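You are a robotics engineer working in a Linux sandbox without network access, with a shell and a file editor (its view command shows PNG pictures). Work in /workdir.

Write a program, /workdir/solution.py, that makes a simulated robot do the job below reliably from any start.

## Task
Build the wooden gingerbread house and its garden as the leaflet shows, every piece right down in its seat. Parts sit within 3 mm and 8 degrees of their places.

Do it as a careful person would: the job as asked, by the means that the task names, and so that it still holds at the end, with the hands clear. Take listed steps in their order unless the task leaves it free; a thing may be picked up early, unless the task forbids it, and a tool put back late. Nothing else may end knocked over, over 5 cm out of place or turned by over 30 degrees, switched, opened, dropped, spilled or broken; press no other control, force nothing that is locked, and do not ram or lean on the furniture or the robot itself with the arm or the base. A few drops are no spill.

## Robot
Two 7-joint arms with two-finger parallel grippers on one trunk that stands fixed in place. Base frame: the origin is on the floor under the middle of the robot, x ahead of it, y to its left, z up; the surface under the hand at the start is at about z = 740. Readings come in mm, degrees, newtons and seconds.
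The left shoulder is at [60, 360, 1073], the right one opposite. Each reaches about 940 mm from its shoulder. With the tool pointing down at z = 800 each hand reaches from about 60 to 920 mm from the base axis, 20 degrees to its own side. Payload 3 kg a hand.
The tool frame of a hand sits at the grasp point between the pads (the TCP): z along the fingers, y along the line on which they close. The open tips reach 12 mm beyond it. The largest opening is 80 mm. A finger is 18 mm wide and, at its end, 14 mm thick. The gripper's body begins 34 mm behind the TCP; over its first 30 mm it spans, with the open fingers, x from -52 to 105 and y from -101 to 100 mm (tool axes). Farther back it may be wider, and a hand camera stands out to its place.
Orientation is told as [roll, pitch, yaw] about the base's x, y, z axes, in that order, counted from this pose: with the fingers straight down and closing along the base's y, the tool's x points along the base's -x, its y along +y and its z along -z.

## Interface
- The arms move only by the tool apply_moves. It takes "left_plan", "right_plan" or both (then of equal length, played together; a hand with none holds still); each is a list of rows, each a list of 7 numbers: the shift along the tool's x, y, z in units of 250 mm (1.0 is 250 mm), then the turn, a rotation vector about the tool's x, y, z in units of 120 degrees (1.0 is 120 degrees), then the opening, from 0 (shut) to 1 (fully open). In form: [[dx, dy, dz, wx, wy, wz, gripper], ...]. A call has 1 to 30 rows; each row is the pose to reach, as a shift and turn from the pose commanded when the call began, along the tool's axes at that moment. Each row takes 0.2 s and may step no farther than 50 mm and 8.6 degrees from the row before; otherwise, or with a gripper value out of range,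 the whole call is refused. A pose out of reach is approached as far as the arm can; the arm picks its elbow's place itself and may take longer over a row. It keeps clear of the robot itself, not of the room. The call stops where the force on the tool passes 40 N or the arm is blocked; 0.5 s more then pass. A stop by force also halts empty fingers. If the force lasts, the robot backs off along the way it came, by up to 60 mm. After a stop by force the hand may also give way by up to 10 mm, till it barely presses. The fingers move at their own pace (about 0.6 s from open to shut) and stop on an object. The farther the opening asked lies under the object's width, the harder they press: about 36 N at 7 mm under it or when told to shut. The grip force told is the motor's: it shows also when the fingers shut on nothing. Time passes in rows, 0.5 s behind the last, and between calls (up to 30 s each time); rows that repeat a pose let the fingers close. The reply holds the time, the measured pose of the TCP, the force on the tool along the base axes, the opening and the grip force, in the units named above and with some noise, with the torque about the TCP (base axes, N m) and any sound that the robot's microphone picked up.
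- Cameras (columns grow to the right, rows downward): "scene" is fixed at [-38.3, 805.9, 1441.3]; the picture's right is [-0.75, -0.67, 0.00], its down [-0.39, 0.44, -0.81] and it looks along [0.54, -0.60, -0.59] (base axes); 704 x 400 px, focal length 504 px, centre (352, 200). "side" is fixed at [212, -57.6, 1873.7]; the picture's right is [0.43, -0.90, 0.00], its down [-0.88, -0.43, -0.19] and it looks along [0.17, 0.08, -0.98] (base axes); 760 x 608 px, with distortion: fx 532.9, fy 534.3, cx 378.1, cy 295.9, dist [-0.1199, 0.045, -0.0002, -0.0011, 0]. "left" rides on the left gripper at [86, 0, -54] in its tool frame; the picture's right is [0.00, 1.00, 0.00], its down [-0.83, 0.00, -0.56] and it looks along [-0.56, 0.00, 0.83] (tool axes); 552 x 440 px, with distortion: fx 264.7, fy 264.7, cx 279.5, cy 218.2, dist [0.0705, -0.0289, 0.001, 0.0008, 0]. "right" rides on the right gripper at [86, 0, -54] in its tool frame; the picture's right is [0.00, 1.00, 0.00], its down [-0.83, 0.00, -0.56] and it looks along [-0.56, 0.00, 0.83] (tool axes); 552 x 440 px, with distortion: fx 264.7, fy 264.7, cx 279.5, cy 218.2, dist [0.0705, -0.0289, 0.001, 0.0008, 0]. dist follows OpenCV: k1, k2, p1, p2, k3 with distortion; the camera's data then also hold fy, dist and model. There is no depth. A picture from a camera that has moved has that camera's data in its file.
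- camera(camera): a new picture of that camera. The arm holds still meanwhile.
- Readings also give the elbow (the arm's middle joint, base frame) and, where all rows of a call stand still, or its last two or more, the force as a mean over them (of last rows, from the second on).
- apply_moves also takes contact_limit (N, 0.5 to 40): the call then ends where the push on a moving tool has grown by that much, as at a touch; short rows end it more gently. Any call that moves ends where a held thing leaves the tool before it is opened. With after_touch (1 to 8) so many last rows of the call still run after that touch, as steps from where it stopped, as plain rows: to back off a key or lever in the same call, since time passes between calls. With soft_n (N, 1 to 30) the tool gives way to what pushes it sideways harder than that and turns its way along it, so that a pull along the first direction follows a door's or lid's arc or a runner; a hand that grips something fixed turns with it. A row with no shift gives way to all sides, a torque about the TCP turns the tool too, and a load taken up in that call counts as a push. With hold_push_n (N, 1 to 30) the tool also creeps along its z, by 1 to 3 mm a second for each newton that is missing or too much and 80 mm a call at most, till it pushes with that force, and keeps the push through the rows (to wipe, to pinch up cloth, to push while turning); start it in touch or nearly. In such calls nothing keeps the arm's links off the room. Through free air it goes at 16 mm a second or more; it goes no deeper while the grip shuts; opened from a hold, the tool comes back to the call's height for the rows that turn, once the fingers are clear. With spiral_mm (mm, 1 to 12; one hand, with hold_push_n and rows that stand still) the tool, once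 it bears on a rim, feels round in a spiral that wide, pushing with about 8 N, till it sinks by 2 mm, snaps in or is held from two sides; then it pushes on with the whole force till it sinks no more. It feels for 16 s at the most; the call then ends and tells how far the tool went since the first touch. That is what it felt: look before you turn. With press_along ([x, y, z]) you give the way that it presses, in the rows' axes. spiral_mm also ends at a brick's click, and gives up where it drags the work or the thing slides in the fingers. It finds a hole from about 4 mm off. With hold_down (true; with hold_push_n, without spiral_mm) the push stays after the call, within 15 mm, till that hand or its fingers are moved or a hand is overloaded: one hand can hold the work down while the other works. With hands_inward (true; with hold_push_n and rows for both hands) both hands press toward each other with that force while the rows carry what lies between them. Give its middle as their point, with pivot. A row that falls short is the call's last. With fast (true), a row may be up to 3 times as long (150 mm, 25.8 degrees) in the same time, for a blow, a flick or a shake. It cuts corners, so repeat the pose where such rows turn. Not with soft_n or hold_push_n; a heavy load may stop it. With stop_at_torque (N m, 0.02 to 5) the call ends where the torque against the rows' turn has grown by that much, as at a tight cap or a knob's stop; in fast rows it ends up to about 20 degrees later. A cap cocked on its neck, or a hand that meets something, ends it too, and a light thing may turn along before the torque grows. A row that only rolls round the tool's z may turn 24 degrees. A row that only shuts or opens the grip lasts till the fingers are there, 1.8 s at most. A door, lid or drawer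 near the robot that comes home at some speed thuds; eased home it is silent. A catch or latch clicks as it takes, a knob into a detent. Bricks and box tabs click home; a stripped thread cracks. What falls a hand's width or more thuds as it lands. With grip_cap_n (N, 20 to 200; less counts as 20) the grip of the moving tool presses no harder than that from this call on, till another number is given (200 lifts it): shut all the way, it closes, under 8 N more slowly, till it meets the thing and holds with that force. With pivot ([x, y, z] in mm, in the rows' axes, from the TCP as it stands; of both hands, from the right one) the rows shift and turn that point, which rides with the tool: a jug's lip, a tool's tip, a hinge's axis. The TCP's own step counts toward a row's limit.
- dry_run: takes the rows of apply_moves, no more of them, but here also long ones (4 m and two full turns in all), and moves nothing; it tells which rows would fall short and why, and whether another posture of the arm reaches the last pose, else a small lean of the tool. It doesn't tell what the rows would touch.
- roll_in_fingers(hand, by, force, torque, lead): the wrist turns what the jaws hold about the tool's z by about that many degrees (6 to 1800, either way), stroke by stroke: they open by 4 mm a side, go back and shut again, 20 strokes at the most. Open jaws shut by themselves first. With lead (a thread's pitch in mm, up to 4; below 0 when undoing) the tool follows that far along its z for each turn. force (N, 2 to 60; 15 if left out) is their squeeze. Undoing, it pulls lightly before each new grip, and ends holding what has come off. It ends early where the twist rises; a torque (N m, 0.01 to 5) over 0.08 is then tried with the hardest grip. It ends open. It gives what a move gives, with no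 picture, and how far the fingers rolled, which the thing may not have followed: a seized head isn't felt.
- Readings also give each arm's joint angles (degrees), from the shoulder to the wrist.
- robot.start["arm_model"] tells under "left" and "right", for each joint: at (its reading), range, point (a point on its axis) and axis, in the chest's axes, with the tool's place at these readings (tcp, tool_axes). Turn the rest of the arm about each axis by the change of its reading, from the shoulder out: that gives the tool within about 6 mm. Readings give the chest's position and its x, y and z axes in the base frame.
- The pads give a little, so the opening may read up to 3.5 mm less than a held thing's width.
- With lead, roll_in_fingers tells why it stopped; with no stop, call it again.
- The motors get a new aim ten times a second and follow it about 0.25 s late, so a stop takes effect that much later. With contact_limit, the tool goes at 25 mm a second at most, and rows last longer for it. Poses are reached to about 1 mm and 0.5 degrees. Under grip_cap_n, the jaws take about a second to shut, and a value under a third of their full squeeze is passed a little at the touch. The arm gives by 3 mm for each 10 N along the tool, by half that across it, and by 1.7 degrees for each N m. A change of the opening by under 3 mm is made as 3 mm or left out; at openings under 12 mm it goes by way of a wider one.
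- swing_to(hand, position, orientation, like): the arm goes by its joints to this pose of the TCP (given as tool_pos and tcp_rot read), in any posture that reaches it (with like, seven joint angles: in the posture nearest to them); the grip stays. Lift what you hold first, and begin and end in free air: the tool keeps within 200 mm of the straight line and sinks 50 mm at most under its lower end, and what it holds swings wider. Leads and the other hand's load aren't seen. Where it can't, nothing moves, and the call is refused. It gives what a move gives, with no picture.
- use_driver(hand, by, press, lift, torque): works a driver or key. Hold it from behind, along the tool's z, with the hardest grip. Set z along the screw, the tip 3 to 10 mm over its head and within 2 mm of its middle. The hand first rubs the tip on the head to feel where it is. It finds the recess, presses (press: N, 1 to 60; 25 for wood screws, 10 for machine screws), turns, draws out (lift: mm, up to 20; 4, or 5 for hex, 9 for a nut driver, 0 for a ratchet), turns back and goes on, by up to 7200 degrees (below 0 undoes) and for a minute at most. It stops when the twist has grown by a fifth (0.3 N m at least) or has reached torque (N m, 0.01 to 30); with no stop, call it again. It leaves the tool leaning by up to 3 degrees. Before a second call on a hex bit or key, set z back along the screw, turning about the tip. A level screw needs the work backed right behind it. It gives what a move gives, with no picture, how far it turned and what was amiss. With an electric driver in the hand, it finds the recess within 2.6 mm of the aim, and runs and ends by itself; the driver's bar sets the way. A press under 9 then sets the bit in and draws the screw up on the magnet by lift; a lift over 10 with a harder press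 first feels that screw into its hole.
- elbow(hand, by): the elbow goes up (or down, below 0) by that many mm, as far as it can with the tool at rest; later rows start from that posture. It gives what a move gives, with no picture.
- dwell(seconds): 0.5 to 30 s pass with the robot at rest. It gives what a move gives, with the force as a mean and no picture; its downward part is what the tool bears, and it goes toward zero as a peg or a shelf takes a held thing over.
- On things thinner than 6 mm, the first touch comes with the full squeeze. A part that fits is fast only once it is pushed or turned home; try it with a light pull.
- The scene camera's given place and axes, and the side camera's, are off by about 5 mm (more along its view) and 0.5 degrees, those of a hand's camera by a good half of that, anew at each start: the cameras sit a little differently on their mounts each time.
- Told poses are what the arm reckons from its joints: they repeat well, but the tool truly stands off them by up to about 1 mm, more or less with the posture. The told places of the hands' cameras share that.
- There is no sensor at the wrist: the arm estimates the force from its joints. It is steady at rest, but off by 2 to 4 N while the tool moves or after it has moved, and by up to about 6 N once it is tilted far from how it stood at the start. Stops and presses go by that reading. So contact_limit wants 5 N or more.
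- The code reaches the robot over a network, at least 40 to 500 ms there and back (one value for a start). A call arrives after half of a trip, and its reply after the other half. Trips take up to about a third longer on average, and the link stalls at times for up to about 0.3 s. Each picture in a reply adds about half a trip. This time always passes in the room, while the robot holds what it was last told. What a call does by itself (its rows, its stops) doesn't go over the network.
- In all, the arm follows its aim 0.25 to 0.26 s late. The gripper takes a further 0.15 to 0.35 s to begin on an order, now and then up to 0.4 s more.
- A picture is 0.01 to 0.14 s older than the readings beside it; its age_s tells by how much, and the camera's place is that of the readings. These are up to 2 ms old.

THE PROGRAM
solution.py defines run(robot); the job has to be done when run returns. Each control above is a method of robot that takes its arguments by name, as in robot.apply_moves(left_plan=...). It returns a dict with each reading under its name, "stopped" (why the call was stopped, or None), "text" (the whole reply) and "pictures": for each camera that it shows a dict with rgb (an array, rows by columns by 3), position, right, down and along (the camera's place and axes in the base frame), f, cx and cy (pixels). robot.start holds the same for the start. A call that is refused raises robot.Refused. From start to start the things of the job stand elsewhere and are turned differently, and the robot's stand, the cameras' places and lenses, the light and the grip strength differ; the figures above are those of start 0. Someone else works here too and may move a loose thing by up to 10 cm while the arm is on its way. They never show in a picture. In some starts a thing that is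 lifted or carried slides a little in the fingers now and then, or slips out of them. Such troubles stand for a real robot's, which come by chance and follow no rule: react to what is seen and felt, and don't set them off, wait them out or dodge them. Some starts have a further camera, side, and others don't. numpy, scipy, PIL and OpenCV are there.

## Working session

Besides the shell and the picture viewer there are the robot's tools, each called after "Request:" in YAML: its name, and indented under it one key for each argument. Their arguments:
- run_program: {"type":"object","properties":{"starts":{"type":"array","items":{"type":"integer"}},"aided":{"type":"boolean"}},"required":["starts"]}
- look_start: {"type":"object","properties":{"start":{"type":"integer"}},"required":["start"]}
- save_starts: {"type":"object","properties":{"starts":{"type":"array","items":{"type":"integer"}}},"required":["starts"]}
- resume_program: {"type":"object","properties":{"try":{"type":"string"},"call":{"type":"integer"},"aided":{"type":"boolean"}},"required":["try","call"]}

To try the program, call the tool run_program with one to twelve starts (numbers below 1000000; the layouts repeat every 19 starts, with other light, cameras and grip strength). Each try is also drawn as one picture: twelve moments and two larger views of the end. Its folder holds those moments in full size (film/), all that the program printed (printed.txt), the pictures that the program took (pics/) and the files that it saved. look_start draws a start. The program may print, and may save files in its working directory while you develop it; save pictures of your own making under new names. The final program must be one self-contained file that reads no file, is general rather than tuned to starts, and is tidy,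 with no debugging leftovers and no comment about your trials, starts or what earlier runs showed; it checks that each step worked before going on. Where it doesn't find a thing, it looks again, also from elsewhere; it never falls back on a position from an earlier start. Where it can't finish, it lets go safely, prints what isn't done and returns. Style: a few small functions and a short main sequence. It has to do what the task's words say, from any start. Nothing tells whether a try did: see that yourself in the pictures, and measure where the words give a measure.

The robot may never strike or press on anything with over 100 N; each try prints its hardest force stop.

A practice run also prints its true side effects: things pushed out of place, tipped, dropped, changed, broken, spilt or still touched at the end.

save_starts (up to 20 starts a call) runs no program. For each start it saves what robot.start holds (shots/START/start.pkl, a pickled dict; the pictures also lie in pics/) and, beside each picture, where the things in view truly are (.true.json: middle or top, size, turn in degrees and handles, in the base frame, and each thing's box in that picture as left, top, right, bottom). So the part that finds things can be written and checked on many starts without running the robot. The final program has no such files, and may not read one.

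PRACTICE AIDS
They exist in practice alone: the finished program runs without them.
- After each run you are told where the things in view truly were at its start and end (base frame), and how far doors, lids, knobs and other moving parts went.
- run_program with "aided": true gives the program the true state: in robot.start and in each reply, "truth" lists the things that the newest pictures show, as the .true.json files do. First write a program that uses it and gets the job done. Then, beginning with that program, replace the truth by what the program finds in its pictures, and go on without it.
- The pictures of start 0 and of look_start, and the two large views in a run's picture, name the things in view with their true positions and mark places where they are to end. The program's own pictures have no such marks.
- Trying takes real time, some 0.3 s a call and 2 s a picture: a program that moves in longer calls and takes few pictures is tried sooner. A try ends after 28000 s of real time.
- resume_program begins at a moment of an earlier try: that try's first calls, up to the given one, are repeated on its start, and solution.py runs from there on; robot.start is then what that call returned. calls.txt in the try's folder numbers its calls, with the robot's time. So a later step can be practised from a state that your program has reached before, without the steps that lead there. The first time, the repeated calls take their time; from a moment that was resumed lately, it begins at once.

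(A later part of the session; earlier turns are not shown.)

```bash
cd /workdir/dev; cat p3_vision.py p4_arm.py
```

```text
# ---------------------------------------------------------------- pictures

def chroma(rgb):
    logs = np.log(rgb.astype(np.float32) + 12)
    return logs[..., ::2] - logs[..., 1:2]


class View:
    """A picture of a hand's camera, with the pose and the opening of that hand."""

    def __init__(self, picture, hand):
        self.hand, self.width = hand, hand.width
        self.image = cv2.GaussianBlur(picture['rgb'].astype(np.float32), (0, 0), 0.7)
        self.size = np.array(self.image.shape[1::-1])
        self.focal = np.array([picture['f'], picture['fy']], np.float32)
        self.centre = np.array([picture['cx'], picture['cy']], np.float32) - 0.5
        self.distortion = np.array(picture['dist'], np.float32)
        axes = Rotation.from_matrix(np.c_[picture['right'], picture['down'], picture['along']]).as_matrix()
        self.tool = hand.offset @ pose(picture['position'], axes) @ inverse(MOUNT)

    @property
    def camera(self):
        return self.tool @ self.hand.mount

    def colours(self):
        """For each pixel and colour, 100 for a match down to -100 for none."""
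        tints = chroma(self.image) - self.hand.tint.astype(np.float32)
        offs = [np.linalg.norm(tints - row[:2], axis=2) / row[2] for row in CHROMAS.astype(np.float32)]
        return np.dstack([(200 / (1 + off ** 4) - 100).astype(np.int8) for off in [*offs, self.image.max(2) / 80]])

    def grain(self):
        """For each pixel, a complex number with twice the angle of its gradient, and a size of 1 at a clear edge."""
        slopes = cv2.Sobel(self.image, -1, 1, 0, scale=1 / 8) + 1j * cv2.Sobel(self.image, -1, 0, 1, scale=1 / 8)
        grain = (slopes ** 2).sum(2) / ((np.abs(slopes) ** 2).sum(2) + 40)
        return cv2.GaussianBlur(grain.real, (0, 0), 1) + 1j * cv2.GaussianBlur(grain.imag, (0, 0), 1)

    def project(self, points):
        """Pixels of points in the camera's frame."""
        depth = np.maximum(points[..., 2], 1e-3)
        x, y = np.clip(points[..., 0] / depth, -1.6, 1.6), np.clip(points[..., 1] / depth, -1.6, 1.6)
        k1, k2, p1, p2, k3 = self.distortion
        r2 = x * x + y * y
        radial = 1 + r2 * (k1 + r2 * (k2 + r2 * k3))
        bent = np.stack([x * radial + 2 * p1 * x * y + p2 * (r2 + 2 * x * x),
                         y * radial + 2 * p2 * x * y + p1 * (r2 + 2 * y * y)], -1)
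        return (bent * self.focal + self.centre).astype(np.float32)

    def rays(self, pixels):
        """The directions in the base frame that the pixels look along, each 1 mm deep."""
        flat = cv2.undistortPoints(((pixels - self.centre) / self.focal)[:, None], np.eye(3), self.distortion)[:, 0]
        return np.c_[flat, np.ones(len(flat))] @ self.camera[:3, :3].T

    def meet(self, pixels, height):
        """The points at this height that the pixels show."""
        rays, eye = self.rays(pixels), self.camera[:3, 3]
        return eye + rays * ((height - eye[2]) / np.minimum(rays[:, 2], -1e-3))[:, None]

    def framed(self, pixels, border=4):
        return ((pixels > border) & (pixels < self.size - 1 - border)).all(-1)

    def entries(self, points, others, fingers=True):
        """For each of the other things and the hand's parts, how far along the way to each point it is met."""
        hand = [(FINGER, self.tool @ frame) for frame in finger_frames(self.width)] + [(PALM_FACE, self.tool)]
        shares = [np.ones(len(points))]
        for solids, frame, margin in [(*o, -0.15) for o in others] + [(*o, 0.7) for o in hand * fingers]:
            shares.append(solids.entry((inverse(frame) @ self.camera)[:3, 3], apply(inverse(frame), points), margin))
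        return np.array(shares)

    def shows(self, points, others=(), fingers=True):
        """Tells which points lie in the picture, clear of the hand and of other things."""
        seen = self.framed(self.project(apply(inverse(self.camera), points)))
        seen[seen] = self.entries(points[seen], others, fingers).min(0) >= 1
        return seen


class Evidence:
    """A view together with what the known things hide in it and what they account for."""

    def __init__(self, view, others=(), fingers=True):
        self.view = view
        grid = np.stack(np.meshgrid(*[np.arange(1.5, size + 2, 4) for size in view.size]), -1)
        shares = view.entries(view.camera[:3, 3] + 2000 * view.rays(grid.reshape(-1, 2)), others, fingers)
        self.depth = 2000 * shares.min(0).reshape(grid.shape[:2])
        nearest = shares.argmin(0).reshape(grid.shape[:2])
        self.colour = np.array([-1] + [shape.colour for shape, _ in others] + [-1] * 3)[nearest]
        self.printed = np.isin(nearest, [k for k, (shape, _) in enumerate(others, 1) if shape is SHAPES['leaflet']])
        known = np.kron(self.printed, np.ones((4, 4), np.uint8))[:view.size[1], :view.size[0]].copy()
        for shape, frame in others:
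            at, seen, _ = self.sample(apply(inverse(view.camera) @ frame, shape.edges[facing_edges(shape, frame, view)]))
            known[at[0][seen], at[1][seen]] = 1
        self.known_edges = cv2.dilate(known, np.ones((5, 5)))
        fresh = view.grain * (1 - np.float32(0.85) * self.known_edges)
        real, imaginary = (cv2.GaussianBlur(half, (0, 0), 4)[2::4, 2::4] for half in (fresh.real, fresh.imag))
        self.haze = (real + 1j * imaginary) / (np.hypot(real, imaginary) + 0.15)

    def sample(self, points):
        """The rows and columns of points in the camera's frame, whether they show, and whether a thing hides them."""
        pixels = self.view.project(points)
        column, row = np.moveaxis(np.clip(pixels + 0.5, 0, self.view.size - 1).astype(int), -1, 0)
        depth = self.depth[row // 4, column // 4]
        framed, clear = self.view.framed(pixels), points[..., 2] < depth + 6
        return (row, column), framed & clear, framed & ~clear & (depth > 110)

    def colour_match(self, at, colours):
        match = self.view.colours[(*at, colours)] / np.float32(100)
        coarse = at[0] // 4, at[1] // 4
        return np.where((self.colour[coarse] == colours) | self.printed[coarse], np.minimum(match, 0.3), match)

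    def grain(self, at, rough):
        if rough:
            return self.haze[at[0] // 4, at[1] // 4]
        return self.view.grain[at] * (1 - np.float32(0.7) * self.known_edges[at])

    def edge_spots(self, colour, count):
        """Pixels at random on unexplained edges of this colour, and for each another one along the edge."""
        tinted = cv2.dilate(np.uint8(self.view.colours[..., colour] > 0), np.ones((3, 3))) > 0
        rows, columns = np.nonzero(tinted & (np.abs(self.view.grain) > 0.35) & (self.known_edges == 0))
        spots = np.c_[columns, rows][self.depth[rows // 4, columns // 4] > 110]
        spots = np.r_[spots, [self.view.size // 2]]
        _, cells, crowds = np.unique(spots // 48 @ (1, 99), return_inverse=True, return_counts=True)
        spots = RANDOM.choice(spots, count, p=crowds[cells] ** -0.5 / (crowds ** 0.5).sum())
        along = 1j * np.sqrt(self.view.grain[spots[:, 1], spots[:, 0]]) * RANDOM.choice([-3, 3], count)
        return spots, spots + np.c_[along.real, along.imag]


# ---------------------------------------------------------------- fitting shapes to edges

def facing_edges(shape, frame, view):
    """Numbers of the shape's edge points that are turned toward the camera or lie on the outline."""
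    rays = unit(shape.edges - (inverse(frame) @ view.camera)[:3, 3])
    left, right = dot(shape.left, rays), dot(shape.right, rays)
    sharp = (dot(shape.left, shape.right) < 0.85) | (shape.signs != 0)
    facing = np.minimum(left, right) < np.where(shape.signs != 0, -0.25, 0)
    return np.flatnonzero(np.where(sharp, facing & (np.abs(dot(shape.tangents, rays)) < 0.97), left * right < 0))


def visible_edges(shape, frame, view, others=()):
    index = facing_edges(shape, frame, view)
    return index[view.shows(apply(frame, shape.edges[index]), [(shape, frame), *others], shape is not PADS)]


def match_edges(shape, frame, view, index, reach):
    """Looks across each edge point for the picture's edge, up to reach pixels away.

    Gives the points and their cross directions in the shape's frame, the mm to a pixel,
    the offsets found in pixels and a weight for each.
    """
    to_camera = inverse(view.camera) @ frame
    points, sums = shape.edges[index], shape.left[index] + shape.right[index]
    rays = unit(points - inverse(to_camera)[:3, 3])
    smooth = (dot(shape.left, shape.right)[index] >= 0.85) & (shape.signs[index] == 0)
    across = unit(np.where(smooth[:, None], sums - rays * dot(sums, rays)[:, None], np.cross(rays, shape.tangents[index])))
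    seen = apply(to_camera, points)
    pixels = view.project(seen)
    stride = view.project(seen + 0.2 * across @ to_camera[:3, :3].T) - pixels
    scale = 0.2 / (np.linalg.norm(stride, axis=1) + 1e-9)
    offsets = np.arange(-reach - 1, reach + 1.1, 0.5, dtype=np.float32)
    maps = pixels[:, None] + unit(stride)[:, None] * offsets[:, None]
    profile = cv2.remap(view.image, maps.astype(np.float32), None, cv2.INTER_CUBIC, borderMode=cv2.BORDER_REPLICATE)
    change = profile[:, 2:] - profile[:, :-2]
    slope = np.linalg.norm(change, axis=2)
    before, peak, after = slope[:, :-2], slope[:, 1:-1], slope[:, 2:]
    allowed = (peak >= before) & (peak > after) & (shape.signs[index, None] * change[:, 1:-1].sum(2) <= 0)
    strength = peak ** 2 / (peak ** 2 + 8.0 ** 2) * allowed
    best = np.argmax(strength * peak ** 0.25 * np.exp(-(offsets[2:-2] / reach) ** 2), axis=1)
    at = np.arange(len(best)), best
    fraction = (after[at] - before[at]) / (2 * (2 * peak[at] - before[at] - after[at]) + 1e-6)
    return points, across, scale, offsets[2:-2][best] + 0.5 * np.clip(fraction, -1, 1), strength[at]


def edge_equations(shape, frame, view, index, reach):
    """Weighted linear equations for the twist, in the shape's frame, that lays its edges on the picture's."""
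    points, across, scale, offsets, strength = match_edges(shape, frame, view, index, reach)
    noise = 0.3 + 0.25 * reach
    weight = np.sqrt(strength / (1 + (offsets / (0.35 * reach)) ** 2) ** 2 * np.minimum(1, shape.steps[index] / scale / 3)) / noise
    rows = np.c_[across, np.radians(np.cross(points, across))] / scale[:, None]
    return rows * weight[:, None], offsets * weight, strength * (np.abs(offsets) < 1.2)


def adjoint(frame):
    """Turns a twist told in this frame into the same twist told in the outer one."""
    rotation = frame[:3, :3]
    return np.block([[rotation, np.radians(np.cross(frame[:3, 3], rotation.T).T)], [np.zeros((3, 3)), rotation]])


def fit(shape, guess, views, spread, axes=None, others=(), reaches=(6, 6, 4, 3, 2, 1.5, 1.5, 1.5), start=None):
    """Fits a shape's pose to the edges in the views.

    The pose may differ from the guess by about spread: three shifts and three turns, told in the frame
    axes. Gives the pose and the share of the shape's edges that were found.
    """
    axes = pose(apply(guess, shape.middle)) if axes is None else axes
    six = np.zeros(6) if start is None else twist(inverse(axes) @ start @ inverse(guess) @ axes)
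    for turn_number, reach in enumerate(reaches):
        frame = axes @ untwist(six) @ inverse(axes) @ guess
        if turn_number % 3 == 0:
            indices = [visible_edges(shape, frame, view, others) for view in views]
        parts = [edge_equations(shape, frame, view, index, reach) for view, index in zip(views, indices) if len(index) > 3]
        if not parts:
            return guess, 0.0
        rows, values, found = map(np.concatenate, zip(*parts))
        rows = rows @ adjoint(inverse(frame) @ axes @ shift(*six[:3]))
        prior = 1 / np.square(spread)
        six = six + np.linalg.solve(rows.T @ rows + np.diag(prior), rows.T @ values - prior * six)
    return axes @ untwist(six) @ inverse(axes) @ guess, found.sum() / (len(found) + 8)


# ---------------------------------------------------------------- searching for shapes

def jittered(frames, pivot, spread, count):
    """Copies of the poses, each shifted and turned at random about that point of it."""
    frames = np.repeat(frames, count, axis=0)
    six = RANDOM.normal(size=(len(frames), 6)) * spread * (np.arange(len(frames)) % count > 0)[:, None]
    pivots = frames[:, :3, :3] @ pivot + frames[:, :3, 3]
    frames[:, :3, :3] = Rotation.from_rotvec(six[:, 3:], degrees=True).as_matrix() @ frames[:, :3, :3]
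    frames[:, :3, 3] = pivots + six[:, :3] - frames[:, :3, :3] @ pivot
    return frames


def likeness(shape, frames, evidence, detail=90, rough=False):
    """How well the shape's colours and edges match the evidence, at each of many poses: 2.5 at best."""
    if len(frames) * detail > 60000:
        return np.concatenate([likeness(shape, half, evidence, detail, rough) for half in np.array_split(frames, 2)])
    faces = np.linspace(0, len(shape.points) - 1, detail).astype(int)
    edges = np.linspace(0, len(shape.edges) - 1, 2 * detail).astype(int)
    sharp = (dot(shape.left, shape.right)[edges] < 0.85) | (shape.signs[edges] != 0)
    sums = np.zeros((4, len(frames)))
    for shown in evidence:
        view = shown.view
        local = (inverse(view.camera) @ frames).astype(np.float32)
        near = view.framed(view.project(local[:, :3, :3] @ shape.middle + local[:, :3, 3]), -shape.radius / 2)
        rotations, origins = local[near, :3, :3].transpose(0, 2, 1), local[near, None, :3, 3]

        def turned(vectors):
            return vectors.astype(np.float32) @ rotations

        points = turned(shape.points[faces]) + origins
        at, seen, hidden = shown.sample(points)
        weight = np.maximum(-dot(points, turned(shape.normals[faces])) / np.abs(points[..., 2] + 1e-3), 0)
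        sums[:2, near] += dot(weight, seen * shown.colour_match(at, shape.colours[faces])), dot(weight, seen + 0.6 * hidden)
        points, tangents = turned(shape.edges[edges]) + origins, turned(shape.tangents[edges])
        at, seen, hidden = shown.sample(points)
        left, right = dot(points, turned(shape.left[edges])) < 0, dot(points, turned(shape.right[edges])) < 0
        weight = np.where(left != right, 1, 0.5 * (sharp & left))
        along = tangents[..., :2] * points[..., 2:] - points[..., :2] * tangents[..., 2:]
        doubled = (along[..., 0] - 1j * along[..., 1]) ** 2
        match = -(shown.grain(at, rough) * doubled).real / (np.abs(doubled) + 1e-6)
        sums[2:, near] += dot(weight, seen * match), dot(weight, seen + 0.6 * hidden)
    return sums[0] / (sums[1] + detail / 16) + 1.5 * sums[2] / (sums[3] + detail / 9)


def climb(shape, frames, evidence, spread, keep=40, rounds=6):
    """Improves the likeliest of many poses by ever smaller random steps; gives them best first."""
    frames = frames[np.argsort(-likeness(shape, frames, evidence, 14, spread[0] > 3))[:40 * keep]]
    frames = frames[np.argsort(-likeness(shape, frames, evidence, 45, spread[0] > 3))]
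    cells = np.c_[(frames[:, :3, :3] @ shape.middle + frames[:, :3, 3]) / (4 * spread[0]), 3 * frames[:, 2, 2]]
    frames = frames[np.sort(np.unique(np.c_[cells.round(), np.arange(len(frames)) % 2], axis=0, return_index=True)[1])[:keep]]
    for scale in np.geomspace(1, 0.1, rounds):
        brood = jittered(frames, shape.middle, scale * np.asarray(spread), 16)
        scores = likeness(shape, brood, evidence, 60, scale * spread[0] > 2).reshape(-1, 16)
        order = np.argsort(-scores.max(1))[:max(8, int(keep * (0.2 + scale)))]
        frames = brood[16 * order + scores.argmax(1)[order]]
    return frames


def placed(rotations, points, where):
    """Poses with these rotations that bring the points to where they are seen."""
    frames = np.tile(pose(), (len(rotations), 1, 1))
    frames[:, :3, :3], frames[:, :3, 3] = rotations, where - dot(rotations, points[:, None])
    return frames


def resting_guesses(shape, rest, shown, count):
    """Poses at random in which the shape, resting as told, lays one of its level edges on an edge of its colour."""
    picks = RANDOM.choice(np.flatnonzero(np.abs(shape.tangents @ rest[2, :3]) < 0.2), count)
    points, tangents = apply(rest, shape.edges[picks]), shape.tangents[picks] @ rest[:3, :3].T
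    here, ahead = (shown.view.meet(pixels, points[:, 2]) for pixels in shown.edge_spots(shape.colour, count))
    yaws = np.arctan2(*(ahead - here).T[1::-1]) - np.arctan2(tangents[:, 1], tangents[:, 0])
    return placed(Rotation.from_rotvec(yaws[:, None] * Z).as_matrix(), points, here) @ rest


def tumbled_guesses(shape, shown, count):
    """Poses at random in which the shape, turned anyhow, lays one of its edges on an edge of its colour."""
    picks = RANDOM.choice(np.flatnonzero(shape.signs == 0), count)
    spots, ahead = shown.edge_spots(shape.colour, count)
    normals = unit(np.cross(shown.view.rays(spots), shown.view.rays(ahead)))
    rotations = Rotation.from_quat(RANDOM.normal(size=(count, 4)))
    tangents = rotations.apply(shape.tangents[picks])
    aligned = Rotation.from_rotvec(unit(np.cross(normals, tangents)) * np.arcsin(dot(normals, tangents))[:, None])
    rotations = (aligned * rotations).as_matrix()
    levels = TABLE_Z + np.where(RANDOM.random(count) < 0.2, RANDOM.uniform(0, 140, count), RANDOM.choice([0, DECK], count))
    heights = levels + dot(rotations[:, 2], shape.edges[picks]) - (rotations[:, 2] @ shape.corners.T).min(1)
    return placed(rotations, shape.edges[picks], shown.view.meet(spots, heights))


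def calibrate(hand, views, shape, guess):
    """Refines where the hand's camera sits, from the pads and from a deck seen from many sides; gives the deck's pose."""
    spread = np.r_[[5, 5, 5, 0.5, 0.5, 0.5], [9, 9, 1, 0.03, 0.03, 3], [0.3, 0.3, 0.3, 0.03, 0.03, 0.03] * len(views)]
    errors, mount = np.zeros(len(spread)), hand.mount
    for reach in (8, 6, 4, 3, 2, 1.5, 1.5, 1.5):
        matrix, vector, sixes = np.diag(spread ** -2.0), -errors / spread ** 2, errors.reshape(-1, 6)
        for k, view in enumerate(map(copy.copy, views), 2):
            view.tool = view.tool @ untwist(sixes[k])
            for target, frame in ((shape, guess @ untwist(sixes[1])), (PADS, view.tool)):
                index = visible_edges(target, frame, view)
                if len(index) > 10:
                    rows, values, _ = edge_equations(target, frame, view, index, reach)
                    full = np.zeros((len(rows), len(sixes), 6))
                    full[:, 0] = -rows @ adjoint(inverse(frame) @ view.tool)
                    if target is shape:
                        full[:, 1], full[:, k] = rows, full[:, 0]
                    full, weight = full.reshape(len(rows), -1), 1 if target is shape else 2 / len(views)
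                    matrix, vector = matrix + weight * full.T @ full, vector + weight * full.T @ values
        errors = errors + np.linalg.solve(matrix, vector)
        hand.mount = untwist(errors[:6]) @ mount
    return guess @ untwist(errors[6:12])


def find_pads(hand, views):
    """Finds roughly where the hand's camera sits, from the pads of the open fingers; also the table's tint."""
    tints = np.concatenate([chroma(view.image[:280:4, ::4]).reshape(-1, 2) for view in views])
    blueness = tints[:, 1] - tints[:, 0]
    hand.tint = np.median(tints[blueness > np.percentile(blueness, 92) - 0.12], axis=0)
    view = copy.copy(views[0])
    view.image = np.mean([other.image for other in views], axis=0)
    guesses = jittered(view.tool[None], np.zeros(3), [5, 5, 5, 0, 0, 0], 3000)
    frames = climb(PADS, guesses, [Evidence(view, fingers=False)], [1.5, 1.5, 1.5, 0, 0, 0], 20)
    hand.mount = inverse(frames[0]) @ view.camera


def table_bounds(views):
    """The least and the greatest x and y at which the views show the table's top."""
    points = []
    for view in views:
        plain = np.linalg.norm(chroma(view.image[::4, ::4]) - view.hand.tint, axis=2) < 0.07
        pixels = 4 * np.argwhere(cv2.erode(plain.astype(np.uint8), np.ones((3, 3))))[:, ::-1]
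        points += [view.meet(pixels, TABLE_Z)[:, :2]] if len(pixels) else []
    return np.percentile(np.concatenate(points), [0.2, 99.8], axis=0)


# ---------------------------------------------------------------- the arms

class Chain:
    """The joints of an arm, for telling beforehand what it can reach."""

    def __init__(self, model, chest):
        self.at, self.limits = np.array(model['at']), np.array(model['range'])
        self.points, self.axes = apply(chest, np.array(model['point'])), unit(np.array(model['axis']) @ chest[:3, :3].T)
        self.tool = chest @ pose(model['tcp'], Rotation.from_matrix(np.transpose(model['tool_axes'])).as_matrix())
        self.limits[3, 0] = 30          # beyond this the elbow turns over

    def forward(self, joints):
        """The tool's poses at many sets of joint angles, and their Jacobians."""
        frames, lines = np.tile(pose(), (len(joints), 1, 1)), []
        for point, axis, angles in zip(self.points, self.axes, (joints - self.at).T):
            lines.append((frames[:, :3, :3] @ point + frames[:, :3, 3], frames[:, :3, :3] @ axis))
            step = np.tile(pose(), (len(joints), 1, 1))
            step[:, :3, :3] = Rotation.from_rotvec(angles[:, None] * axis, degrees=True).as_matrix()
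            step[:, :3, 3] = point - step[:, :3, :3] @ point
            frames = frames @ step
        frames = frames @ self.tool
        return frames, np.stack([np.c_[np.radians(np.cross(axis, frames[:, :3, 3] - point)), 4 * axis]
                                 for point, axis in lines], axis=2)

    def wrist(self, tool, joints):
        """Where the wrist is with the tool at this pose."""
        last = turn(self.axes[6] @ self.tool[:3, :3], self.at[6] - joints[6])
        return pose(apply(tool @ last @ inverse(self.tool), self.points[5]))

    def solve(self, targets):
        """Joint angles for many poses, and how many degrees each set keeps from the limits (below 0: out of reach)."""
        joints, margins = self._descend(targets, 0)
        tight = np.flatnonzero(margins < 10)
        if len(tight):
            others, room = self._descend(targets[tight], 55)
            better = room > margins[tight] + 3
            joints[tight[better]], margins[tight[better]] = others[better], room[better]
        return joints, margins

    def _descend(self, targets, swing):
        """Solves with the elbow up and swung out by about that angle."""
        bearing = np.degrees(np.arctan2(*(targets[:, :2, 3] - self.points[0, :2]).T[::-1]))
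        yaw = np.degrees(np.arctan2(-targets[:, 0, 1], targets[:, 1, 1]))
        easy = np.tile([0.7 * swing, 25 + 0.3 * swing, -swing, 100, 0.4 * swing, 55, 0], (len(targets), 1))
        easy[:, 0] += self.axes[0, 2] * bearing
        easy[:, 6] = (-self.axes[0, 2] * (yaw - bearing) + 225) % 360 - 225
        joints = easy.copy()
        for pull in np.r_[np.full(18, 0.2), np.zeros(8)]:
            frames, jacobians = self.forward(joints)
            turns = Rotation.from_matrix(targets[:, :3, :3] @ frames[:, :3, :3].transpose(0, 2, 1)).as_rotvec(degrees=True)
            errors = np.c_[targets[:, :3, 3] - frames[:, :3, 3], 4 * turns]
            roomy = np.clip(joints, self.limits[:, 0] + 25, self.limits[:, 1] - 25)
            drift = pull * ((easy - joints) * [0, 0, 0.6, 0, 0.2, 0, 0] + 3 * (roomy - joints))
            rest = errors - dot(jacobians, drift[:, None])
            gains = np.linalg.solve(jacobians @ jacobians.transpose(0, 2, 1) + 0.2 * np.eye(6), rest[..., None])
            joints = np.clip(joints + np.clip(drift + (gains * jacobians).sum(1), -12, 12), *self.limits.T)
        margins = np.minimum(joints - self.limits[:, 0], self.limits[:, 1] - joints).min(1)
        return joints, np.where(np.linalg.norm(errors, axis=1) < 1, margins, -1)


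def interpolated(poses, step):
    """Poses along these, at most step mm and 7.5 degrees apart, without the first."""
    result = []
    for start, end in zip(poses, poses[1:]):
        six = twist(inverse(start) @ end)
        count = int(max(np.linalg.norm(six[:3]) / step, np.linalg.norm(six[3:]) / 7.5)) + 1
        result += [start @ untwist(six * (k + 1) / count) for k in range(count)]
    return result


class Hand:
    """One arm with its gripper and its camera."""

    def __init__(self, robot, side):
        self.robot, self.side, self.sign = robot, side, 1 if side == 'left' else -1
        chest = pose(robot.start['chest position'], np.transpose(robot.start['chest axes']))
        self.chain = Chain(robot.start['arm_model'][side], chest)
        self.mount, self.tint, self.offset, self.bias = MOUNT, np.zeros(2), pose(), pose()
        self.opening, self.load, self.grip = OPEN, None, None
        self.read(robot.start)

    def read(self, reply):
        rotation = Rotation.from_euler('xyz', reply[self.side + '_tcp_rot'], degrees=True).as_matrix()
        self.reading = pose(reply[self.side + '_tool_pos'], rotation) @ DOWN
        self.width, self.joints = reply[self.side + '_width'], np.array(reply[self.side + '_joint angles'])
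        if self.load and (self.width < 2 or 'left the tool' in (reply['stopped'] or '')):
            raise Slip(f'the {self.load.kind} slipped out of the fingers')
        return not reply['stopped'] and 'out of reach' not in reply['text']

    @property
    def frame(self):
        return self.offset @ self.reading @ self.bias

    @property
    def bodies(self):
        return [(shape, self.frame @ frame) for shape, frame in hand_bodies(self.width)]

    def look(self):
        view = View(self.robot.camera(camera=self.side)['pictures'][self.side], self)
        self.bias = inverse(self.offset @ self.reading) @ view.tool
        return view

    def plan(self, poses):
        rows = [np.zeros(6)]
        for target in poses:
            row = twist(inverse(self.frame) @ target)
            row[3:] = min(row[3:], row[3:] - 360 * unit(row[3:]), key=lambda turns: np.linalg.norm(turns - rows[-1][3:]))
            rows.append(row)
        return {self.side + '_plan': [[*map(float, row / (250, 250, 250, 120, 120, 120)), self.opening / OPEN] for row in rows[1:]]}

    def reaches(self, poses):
        return 'fall short' not in self.robot.dry_run(**self.plan(poses))['text']

    def move(self, *poses, step=40, rest=0, **options):
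        """Goes through the poses and stays for some rows; tells whether nothing stopped it."""
        poses = interpolated([self.frame, *poses], step) + [poses[-1]] * rest
        return all(self.read(self.robot.apply_moves(**self.plan(poses[k:k + 22]), **options))
                   for k in range(0, len(poses), 22))

    def settle(self, target, point=np.zeros(3)):
        """Corrects the pose till that point of the tool frame is where it should be."""
        for _ in range(4):
            error = inverse(self.frame) @ target
            if np.linalg.norm((apply(error, point) - point) @ self.frame[:2, :3].T) < 0.3 and np.abs(twist(error)).max() < 0.9:
                return
            self.move(target, step=10)

    def relax(self):
        """Brings the arm back to its easy posture, with the hand where it is."""
        easy = self.chain.solve(self.frame[None])[0][0]
        if np.abs(self.joints - easy).max() > 25:
            angles = Rotation.from_matrix((self.reading @ DOWN)[:3, :3]).as_euler('xyz', degrees=True)
            with contextlib.suppress(self.robot.Refused):
                self.read(self.robot.swing_to(hand=self.side, position=self.reading[:3, 3].tolist(),
                                              orientation=angles.tolist(), like=easy.tolist()))

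    def set_opening(self, opening):
        self.opening = min(opening, OPEN)
        self.move(self.frame, rest=1)

    def slide(self, vector, step, limit):
        """Shifts the hand, till the force on it grows by the limit; tells whether it went all the way."""
        return self.move(shift(*vector) @ self.frame, step=step, contact_limit=limit)
```

```bash
cd /workdir/dev; cat p5_plan.py
```

```text
# ---------------------------------------------------------------- things and grips

class Thing:
    """A deck, a part or a place for a part, with its pose relative to whatever carries it."""

    def __init__(self, kind, local, carrier=None, depth=0.0):
        self.kind, self.shape, self.local, self.carrier = kind, SHAPES[kind], local, carrier
        self.depth = depth          # of a place: how far a part sinks into it
        self.place = None           # of a part: the place that it is in
        self.urgent = False         # of a part: others have been taken down to get at it

    @property
    def frame(self):
        return self.carrier.frame @ self.local if self.carrier else self.local

    @property
    def middle(self):
        return apply(self.frame, self.shape.middle)

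    def put(self, frame, carrier):
        self.carrier, self.local = carrier, inverse(carrier.frame) @ frame if carrier else frame

    @property
    def way_out(self):
        """The direction in which a part leaves this place, or the place that it is in."""
        return (self.place or self).frame[:3, 2] if (self.place or self).depth else Z


def nearest_twin(kind, frame, reference):
    """Of the poses in which a part looks the same, the one that is turned least from the reference."""
    return max((frame @ twin for twin in SYMMETRIES[kind]), key=lambda twin: np.trace(twin[:3, :3].T @ reference[:3, :3]))


@dataclasses.dataclass(eq=False)
class Grip:
    frame: np.ndarray           # the tool's pose in the part's frame
    width: float
    cost: float = 0.0
    play: float = 0.25          # degrees by which the part may lean between the pads


SPARE = 8.0                     # by which the fingers open wider than a part
SHORT = 3.0                     # by which a part may be let fall into a spare hole
ROUGH = 20.0                    # the play of a grip in which the part's pose is not known


def upright_grips(width, z, tilts, xs=(0,), yaw=0, floor=-99, play=0.25):
    """Grips from above on an upright part, leaning about the line on which the fingers close; the tips stay above the floor."""
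    result = []
    for x, tilt in itertools.product(xs, tilts):
        tips = 12 * np.cos(np.radians(tilt)) + 9.3 * abs(np.sin(np.radians(tilt)))
        frame = turn(Z, yaw) @ shift(x, 0, max(z, floor + 1.5 + tips)) @ turn(Y, tilt) @ DOWN
        result.append(Grip(frame, width, (x / 20) ** 2, play))
    return result


LEANS = (-50, -40, -25, -10, 0, 10, 25, 40, 50)
TILTS = (-50, -40, -33, -28, -15, 0, 15, 30, 40, 45, 49, 55, 62)
UPRIGHT_GRIPS = {
    'post': upright_grips(20, 59, LEANS),
    'wall': upright_grips(6, 81, (-35, -25, -15, 0, 15, 25, 35), (-26, -13, 0, 13, 26)),
    'gable': upright_grips(6, 108, LEANS[1:-1]) + upright_grips(6, 104, LEANS[1:-1], (-24, 24)),
    'beam': upright_grips(14, 13, LEANS[1:-1], (-20, 0, 20), 90) + upright_grips(14, 13, LEANS, (-40, 40), 90),
    'roof': [grip for yaw in range(0, 180, 30) for grip in upright_grips(18, 0, range(-30, 31, 15), yaw=yaw, floor=6, play=2)],
    'chimney': upright_grips(24, 30, LEANS),
    'lollipop': upright_grips(10, 67, LEANS),
    'gumdrop': upright_grips(18, 0, (-43, -40, -37, -20, 0, 20, 40, 55), floor=0),
    'fence': upright_grips(56, 18, LEANS, yaw=90) + upright_grips(6, 22, LEANS)}


def pinches(axis, width, *points):
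    """Lines on which the fingers can close on a part, each as (point, direction, width), with their twins."""
    lines = [(np.array(point, float), np.array(axis, float)) for point in points]
    lines += [(point * (-1, -1, 1), axis * (-1, -1, 1)) for point, axis in lines if point[0] or point[1]]
    return [(point, axis, width) for point, axis in lines]


PINCHES = {
    'post': pinches(Y, 20, (0, 0, 59), (0, 0, 35), (0, 0, 12)),
    'wall': pinches(Y, 6, (0, 0, 77), (28, 0, 77), (30, 0, 43), (28, 0, 10), (0, 0, 10))
    + pinches(X, 79, (0, 0, 72), (0, 0, 43), (0, 0, 15)),
    'gable': pinches(Y, 6, (0, 0, 108), (24, 0, 104), (50, 0, 86), (76, 0, 79), (39, 0, 36), (38, 0, 10), (0, 0, 10))
    + pinches((0.3, 0, 0.954), 22, (64, 0, 79.6)),
    'beam': pinches(X, 14, (0, 0, 10), (0, 40, 10)) + pinches(Z, 26, (0, 0, 7), (0, 25, 7)),
    'roof': [pinch for yaw in range(0, 180, 30) for pinch in pinches(turn(Z, yaw)[:3, 0], 18, (0, 0, 17))]
    + pinches(X, 60, (0, 0, -3), (0, 25, -3)) + pinches(Z, 6, (0, 52, 3), (30, 52, 3), (-30, 52, 3))
    + pinches(Z, 12, (24, 25, 0), (24, -25, 0)),
    'chimney': pinches(Y, 24, (0, 0, 29)) + pinches(Y, 20, (0, 0, 12)) + pinches(Y, 7, (0, 0, -7)) + pinches(Z, 46, (0, 0, 12)),
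    'lollipop': pinches(Y, 10, (0, 0, 65)) + pinches(X, 34, (0, 0, 63)) + pinches(X, 7, (0, 0, 25)) + pinches(Y, 7, (0, 0, 25)),
    'gumdrop': pinches(Y, 18, (0, 0, 7), (0, 0, 12)) + pinches(Y, 8, (0, 0, -10)) + pinches(Z, 32, (0, 0, 4)),
    'fence': pinches(Y, 6, (0, 0, 14), (18, 0, 14)) + pinches(X, 56, (0, 0, 18), (0, 0, 8))}


@functools.cache
def fingers(opening):
    return Solids([apply(frame, hull.points) for frame in finger_frames(opening) for hull in FINGER.hulls])


def pinch_poses(line, toward):
    """The two poses of the tool that close on this line and point as nearly as they can toward that direction."""
    point, axis = line
    along = unit(toward - axis * (toward @ axis))
    return [pose(point, np.c_[np.cross(axis, along), axis, along]) @ half for half in HALF_TURNS]


def drawn_back(tool, width, room):
    """Draws the tool back, so that it grips nearer to a corner of the pads, till the tips are clear; also tells how far."""
    corner = np.array([-7.9 * np.clip(4 * tool[2, 0], -1, 1), 0, 10.4])
    for share in (0, 0.3, 0.5, 0.6, 0.7, 0.8, 0.9, 0.95, 1):
        if room.clearance(fingers(width + SPARE), tool @ shift(*-share * corner), 3) > (1.6 if share < 0.85 else 0.75):
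            return tool @ shift(*-share * corner), share
    return None, 1


def fitted_grips(kind, frame, room):
    """Grips on a part that lies in this pose."""
    result = []
    twin = frame @ min(SYMMETRIES[kind], key=lambda twin: abs((frame @ twin)[2, 1]).round(2))
    for point, axis, width in PINCHES[kind]:
        line = apply(twin, point), twin[:3, :3] @ axis
        for upright, tilt in itertools.product(pinch_poses(line, -Z) if abs(line[1][2]) < 0.8 else [], TILTS):
            tool, share = drawn_back(upright @ turn(Y, tilt), width, room)
            if tool is not None:
                result.append(Grip(inverse(frame) @ tool, width, 1 + share + 2 * (width > 70), 2))
    return result


def rough_grips(part, room, bearing):
    """Grips from all sides across a part, which turns somehow as the fingers close on it."""
    cloud, result = apply(part.frame, part.shape.cloud), []
    points = np.unique([part.shape.middle] + [point for point, _, _ in PINCHES[part.kind]], axis=0)
    for point, yaw, tilt in itertools.product(apply(part.frame, points), range(0, 360, 15), (-30, 0, 25, 45)):
        tool = pose(point, bearing[:3, :3]) @ turn(Z, yaw) @ turn(Y, tilt) @ DOWN
        local = apply(inverse(tool), cloud)
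        span = local[(np.abs(local[:, 0]) < 13) & (local[:, 2] < 14), 1]
        width = int(np.ptp(span)) + 2
        tool, share = drawn_back(tool @ shift(y=(span.min() + span.max()) / 2), width, room) if width < 72 else (None, 1)
        if tool is not None:
            lever = np.linalg.norm((point - part.middle)[:2])
            result.append(Grip(inverse(part.frame) @ tool, width, share + width / 12 + lever / 25, ROUGH))
    return result


@functools.cache
def usual_grips(kind):
    """The grips for a part that stands, and those for one that lies on the table."""
    lying = [shift(z=TABLE_Z) @ rest for rest in RESTS[kind] if abs(rest[2, 2]) < 0.5]
    return UPRIGHT_GRIPS[kind] + [grip for frame in lying for grip in fitted_grips(kind, frame, Room([(SHAPES[kind], frame)]))]


# ---------------------------------------------------------------- free ways

class Room:
    """What a hand has to keep clear of: the table, and shapes each with its pose."""

    def __init__(self, solids):
        self.cloud = np.concatenate([np.zeros((1, 3))] + [apply(frame, shape.cloud) for shape, frame in solids]).T.astype(np.float32)
        self.flats = [(shape, inverse(frame)) for shape, frame in solids if shape in map(SHAPES.get, FIXTURES)]

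    def clearance(self, solids, frame, enough=16):
        corners = apply(frame, solids.corners)
        low, high = corners.min(0) - enough, corners.max(0) + enough
        near = self.cloud[:, ((self.cloud > low[:, None]) & (self.cloud < high[:, None])).all(0)].T
        near = apply(inverse(frame), near)
        near = near[((near > solids.corners.min(0) - enough) & (near < solids.corners.max(0) + enough)).all(1)]
        return min(corners[:, 2].min() - TABLE_Z, solids.distances(near).min(initial=enough),
                   *[shape.distances(apply(to_shape, corners)).min() for shape, to_shape in self.flats])

    def crowding(self, tools, width):
        """The cost of passing through these poses with open fingers; infinite where the hand would touch."""
        palm, tips = 12, 3.5
        for tool in tools:
            palm = min(palm, self.clearance(PALM, tool, palm))
            tips = min(tips, self.clearance(fingers(width + SPARE), tool, tips))
            if palm < 2.5 or tips < 0.7:
                return np.inf
        return ((12 - palm) / 4) ** 2 + ((3.5 - tips) / 1.8) ** 2


def slides_off(tool, way_out):
    """Tells whether open fingers can leave a part in this direction."""
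    return abs(tool[:3, 1] @ way_out) < 0.1 and tool[:3, 2] @ way_out < -0.4


def backed(tool, distance, way_out):
    """The pose this far along the way by which an open hand comes to a part and leaves it."""
    back = 0 if slides_off(tool, way_out) else min(distance, 25)
    return shift(*(distance - back) * way_out) @ tool @ shift(z=-back)


def strain(margins):
    return np.where(margins > 2, (np.maximum(20 - margins, 0) / 9) ** 2, np.inf)


def sweep(hand, joints, end, count):
    """Poses from these joint angles to the end, along which every joint turns the direct way."""
    poses = hand.chain.forward(np.linspace(joints, hand.chain.solve(end[None])[0][0], count))[0]
    poses[-1] = end
    return poses


def route(hand, room, end):
    """Poses that lead the hand up, across at the lowest clear height, and down to the end."""
    six = twist(inverse(hand.frame) @ end)
    turns = np.abs(hand.chain.solve(end[None])[0][0] - hand.joints).max()
    across = sweep(hand, hand.joints, end, int(max(np.linalg.norm(six[:3]) / 33, np.linalg.norm(six[3:]) / 6.5, turns / 9)) + 2)
    across[0] = hand.frame
    heights = np.linspace(hand.frame[2, 3], end[2, 3], len(across))
    movers = [(PALM, pose()), (fingers(round(max(hand.width, hand.opening))), pose())]
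    movers += [(hand.load.shape, hand.load.local)] if hand.load else []
    for floor in np.arange(heights.min(), max(heights.min() + 1, 1160), 12):
        across[:, 2, 3] = np.maximum(heights, floor)
        if all(room.clearance(solids, frame @ local) >= 15 for frame in across for solids, local in movers):
            break
    return [*across, end]


def viewpoint(point, distance, yaw, pitch):
    """The tool's pose at which its camera looks at the point."""
    tool = turn(Z, yaw) @ turn(Y, pitch) @ DOWN
    return shift(*(point - apply(tool @ MOUNT, distance * Z))) @ tool


# ---------------------------------------------------------------- planning how a part gets to its place

Way = collections.namedtuple('Way', 'cost twin out')    # the twin turns the part's frame for a grip; out is the way to leave
Leg = collections.namedtuple('Leg', 'cost hand grip start place end taker', defaults=[None])
HEIGHTS = (0, 10, 25, 45, 70, 100)


def ways_to_hold(site, place, holds, solids):
    """For each of these pairs of a hand and a grip, the best way to hold a part at this place, if there is one."""
    room, result = Room(solids), {}
    near = Room([*solids, (place.shape, place.frame)])
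    loose = place in site.things and not place.place
    frames = shift(z=SHORT * (place in site.stores)) @ place.frame @ np.array(SYMMETRIES[place.kind])

    @functools.cache
    def snags(out):
        return min(room.clearance(place.shape, shift(*height * np.array(out)) @ place.frame, 1) for height in HEIGHTS[2:]) < -1.5

    @functools.cache
    def best_way(grip, number):
        twin, tool, ways = SYMMETRIES[place.kind][number], frames[number] @ grip.frame, []
        for extra, out in ((0, place.way_out), (0.5, -tool[:3, 2]))[:1 + (loose and tool[2, 2] > -0.98)]:
            cost = near.crowding([backed(tool, height, out) for height in HEIGHTS], grip.width)
            if cost < np.inf and not slides_off(tool, out):
                cost = max(cost, room.crowding([shift(*height * out) @ tool for height in HEIGHTS], grip.width))
            cost += extra + 8 * (cost < np.inf and loose and snags(tuple(out.round(1))))
            ways.append(Way(cost + 4 * sum(np.abs(twist(inverse(tool) @ failed)).max() < 9 for failed in site.failures), twin, out))
        return min(ways, key=lambda way: way.cost)

    @functools.cache
    def above_ground(grip):
        tools = frames[:1 if grip.play == ROUGH else None] @ grip.frame
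        corners = np.r_[PALM.corners, fingers(grip.width + SPARE).corners] @ tools[:, :3, :3].transpose(0, 2, 1) + tools[:, None, :3, 3]
        heights = corners[..., 2] - site.level_at(corners.reshape(-1, 3)).reshape(len(tools), -1)
        free = (heights.min(1) > 0.7) & (tools[:, 2, 2] < 0.1) & (tools[:, 2, 3] - 207 * tools[:, 2, 2] > TABLE_Z + 110)
        return [(grip, number, tools[number]) for number in np.flatnonzero(free)]

    for hand in site.hands:
        cases = [case for holder, grip in holds if holder is hand for case in above_ground(grip)]
        if not cases:
            continue
        tools = np.array([tool for _, _, tool in cases])
        joints, margins = hand.chain.solve(shift(*40 * place.way_out) @ tools)
        costs = (np.degrees(np.arccos(np.minimum(-tools[:, 2, 2], 1))) / 30) ** 2 + strain(margins)
        for k in np.argsort(costs):
            grip, number, tool = cases[k]
            best = result[hand, grip].cost if (hand, grip) in result else np.inf
            if costs[k] < best and costs[k] + best_way(grip, number).cost < best:
                if room.clearance(WRIST, hand.chain.wrist(tool, joints[k])) > 0:
                    result[hand, grip] = best_way(grip, number)._replace(cost=costs[k] + best_way(grip, number).cost)
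    return result


def ways_to_pick(site, part, solids, rough=False):
    if part.carrier in site.hands:
        held = dataclasses.replace(part.carrier.grip, frame=inverse(part.local), cost=0)
        return {(part.carrier, held): Way(0, pose(), Z)} if rough or held.play < ROUGH else {}
    grips = UPRIGHT_GRIPS[part.kind] if part.frame[2, 2] > 0.5 else []
    if not part.place:
        room = Room([*solids, (part.shape, part.frame)])
        grips = rough_grips(part, room, site.decks['board'].frame) if rough else grips + fitted_grips(part.kind, part.frame, room)
    return ways_to_hold(site, part, list(itertools.product(site.hands, grips)), solids)


def spare_holes(site, kind):
    return [place for place in site.stores if place.kind == kind and site.is_empty(place)]


def steady_rests(kind):
    return [rest for rest in RESTS[kind] if rest[2, 2] > 0.9] if kind == 'roof' else \
        [rest for rest in RESTS[kind] if abs(rest[2, 2]) < 0.5 or rest[2, 2] > 0.9 and kind == 'beam']


def spare_spots(site, kind, rests, solids, count):
    """Poses just above free spots of the table, in which a part rests in one of these ways; the roomiest first."""
    room, spots = Room(solids), []
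    for x, y in RANDOM.uniform((site.bounds[0, 0] + 40, -450), (700, 450), (40 * count, 2)):
        frame = shift(x, y, TABLE_Z + 2) @ turn(Z, RANDOM.uniform(0, 360)) @ rests[RANDOM.integers(len(rests))]
        corners = apply(frame, SHAPES[kind].corners)[:, :2]
        if len(spots) < 3 * count and (corners > site.bounds[0] + 35).all() and (corners < site.bounds[1] - 35).all():
            if room.clearance(SHAPES[kind], shift(z=18) @ frame, 20) >= 19.9:
                spots.append((room.clearance(SHAPES[kind], shift(z=60) @ frame, 62), Thing(kind, frame)))
    return [spot for _, spot in sorted(spots, key=lambda pair: -pair[0])[:count]]


def hands_apart(giver, taker):
    """Tells whether two hands with these grips can come to a part and leave it without touching each other."""
    other = inverse(giver.frame) @ taker.frame
    if np.linalg.norm(other[:3, 3]) < 22 or other[2, 2] > 0.3:
        return False
    room = Room([(shape, shift(z=1500) @ frame) for shape, frame in hand_bodies(giver.width + SPARE)])
    return all(room.clearance(solids, shift(z=1500 + leave) @ other @ shift(z=-come)) > gap
               for come, leave in ((0, 0), (30, 0), (70, 0), (0, 30), (0, 70))
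               for solids, gap in ((PALM, 14), (fingers(taker.width + SPARE), 5)))


def meeting(room, giver, giver_grip, taker, taker_grip, shape):
    """A pose in the air at which both hands reach a part with these grips, and its cost."""
    count = 3000
    frames = placed(Rotation.random(count, RANDOM).as_matrix(), np.tile(shape.middle, (count, 1)),
                    RANDOM.uniform((380, -200, 900), (640, 200, 1080), (count, 3)))
    ends = [(hand, frames @ grip.frame) for hand, grip in ((giver, giver_grip), (taker, taker_grip))]
    costs = sum(4 * np.maximum(tools[:, 2, 2] + 0.5, 0) ** 2 + 4 * np.maximum(hand.sign * tools[:, 1, 2] + 0.4, 0) ** 2
                for hand, tools in ends) + (frames[:, 2, 3] - 900) / 100
    best = np.argsort(costs)[:120]
    costs = costs[best] + sum(strain(hand.chain.solve(tools[best] @ shift(z=-40))[1] - 5) for hand, tools in ends)
    for cost, k in sorted(zip(costs, best))[:30]:
        if cost < np.inf and all(room.clearance(solids, frame, 40) >= 40 for solids, frame in
                                 [(shape, frames[k])] + [(PALM, tools[k] @ shift(z=-back)) for _, tools in ends for back in (0, 80)]):
            if all(room.clearance(WRIST, hand.chain.wrist(tools[k], hand.chain.solve(tools[k][None])[0][0]), 30) >= 30
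                   for hand, tools in ends):
                return frames[k], cost
    return None, np.inf


def handovers(part, start, onward, solids, count=5):
    """Legs at whose end the other hand takes the part."""
    pairs = [(way.cost + grip.cost + cost + 10, hand, grip, way, taker, Grip(twin @ taken.frame, taken.width, 0, taken.play))
             for (hand, grip), way in start.items() for (taker, taken), cost in onward.items() if taker is not hand
             for twin in SYMMETRIES[part.kind][::len(SYMMETRIES[part.kind]) // 5 + 1]]
    pairs.sort(key=lambda pair: pair[0] + 3 * (pair[2].frame[:3, 2] @ pair[5].frame[:3, 2]))
    room, legs = Room(solids), []
    for cost, hand, grip, way, taker, taken in itertools.islice((p for p in pairs[:4000] if hands_apart(p[2], p[5])), 3 * count):
        frame, extra = meeting(room, hand, grip, taker, taken, part.shape) if len(legs) < count else (None, np.inf)
        if frame is not None:
            legs.append(Leg(cost + extra, hand, grip, way, Thing(part.kind, frame), Way(0, pose(), Z), (taker, taken)))
    return legs


def plan(site, part, goal):
    """The first leg of the easiest way to the goal: direct, or by way of a spare hole, a free spot or the other hand."""
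    solids, kind = site.solids(part), part.kind
    start, onward, legs = ways_to_pick(site, part, solids), {}, []

    def consider(place, grips):
        ways = ways_to_hold(site, place, {*start, *onward, *itertools.product(site.hands, grips)}, solids)
        beyond = 0 if place is goal else 6 + min((ways[hold].cost + onward[hold] for hold in ways if hold in onward), default=np.inf)
        for (hand, grip), way in ways.items() if beyond < np.inf else ():
            cost = way.cost + grip.cost + beyond
            onward[hand, grip] = min(cost, onward.get((hand, grip), np.inf))
            if (hand, grip) in start:
                legs.append(Leg(cost + start[hand, grip].cost, hand, grip, start[hand, grip], place, way))

    holes = [place for place in spare_holes(site, kind) if place is not goal]
    for places, grips, margin in (([goal], UPRIGHT_GRIPS[kind], 10), (holes, UPRIGHT_GRIPS[kind], 22), ([goal, *holes[:2]], usual_grips(kind), 22)):
        for place in places if start else ():
            consider(place, grips)
        if not onward:
            return None
        if leg := first_in_reach(site, part, legs, min(onward.values()) + margin):
            return leg
    for place in spare_spots(site, kind, steady_rests(kind), solids, 24):
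        if len({leg.place for leg in legs if not leg.place.depth}) < 4:
            consider(place, [])
    return first_in_reach(site, part, legs + handovers(part, start, onward, solids), np.inf)


def plan_away(site, part, holes=True):
    """A leg that just takes a part to a spare hole or a free spot; failing all else with a rough grip, and turned as it is."""
    solids, kind = site.solids(part), part.kind
    as_it_is = pose(rotation=part.frame[:3, :3]) @ shift(*-part.shape.middle)
    as_it_is = shift(z=-apply(as_it_is, part.shape.corners)[:, 2].min()) @ as_it_is
    for rough in (False, True)[:1 if part.place else 2]:
        start = ways_to_pick(site, part, solids, rough)
        start = dict(sorted(start.items(), key=lambda item: item[1].cost + item[0][1].cost)[:40])
        for rests in ([None] * holes + [steady_rests(kind)]) * (not rough) + [[as_it_is]] * (not part.place) if start else ():
            places = spare_spots(site, kind, rests, solids, 10) if rests else spare_holes(site, kind)
            legs = [Leg(start[hand, grip].cost + grip.cost + way.cost, hand, grip, start[hand, grip], place, way)
                    for place in places for (hand, grip), way in ways_to_hold(site, place, start, solids).items()]
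            if leg := first_in_reach(site, part, legs, np.inf):
                return leg
    return None


def first_in_reach(site, part, legs, limit):
    """The cheapest leg under the limit that the robot says it can follow; those that it cannot are taken off the list."""
    legs.sort(key=lambda leg: leg.cost)
    for leg in [leg for leg in legs[:25] if leg.cost < limit]:
        hand, poses, joints = leg.hand, [], leg.hand.joints
        site.park(site.other(hand))
        for place, way in ((part, leg.start), (leg.place, leg.end))[part.carrier is hand:]:
            tool = place.frame @ way.twin @ leg.grip.frame
            above = shift(*80 * way.out) @ tool
            poses += [*sweep(hand, joints, above, 8)[1:], tool, above]
            joints = hand.chain.solve(above[None])[0][0]
        if hand.reaches(poses):
            return leg
        del legs[0]
    return None
```

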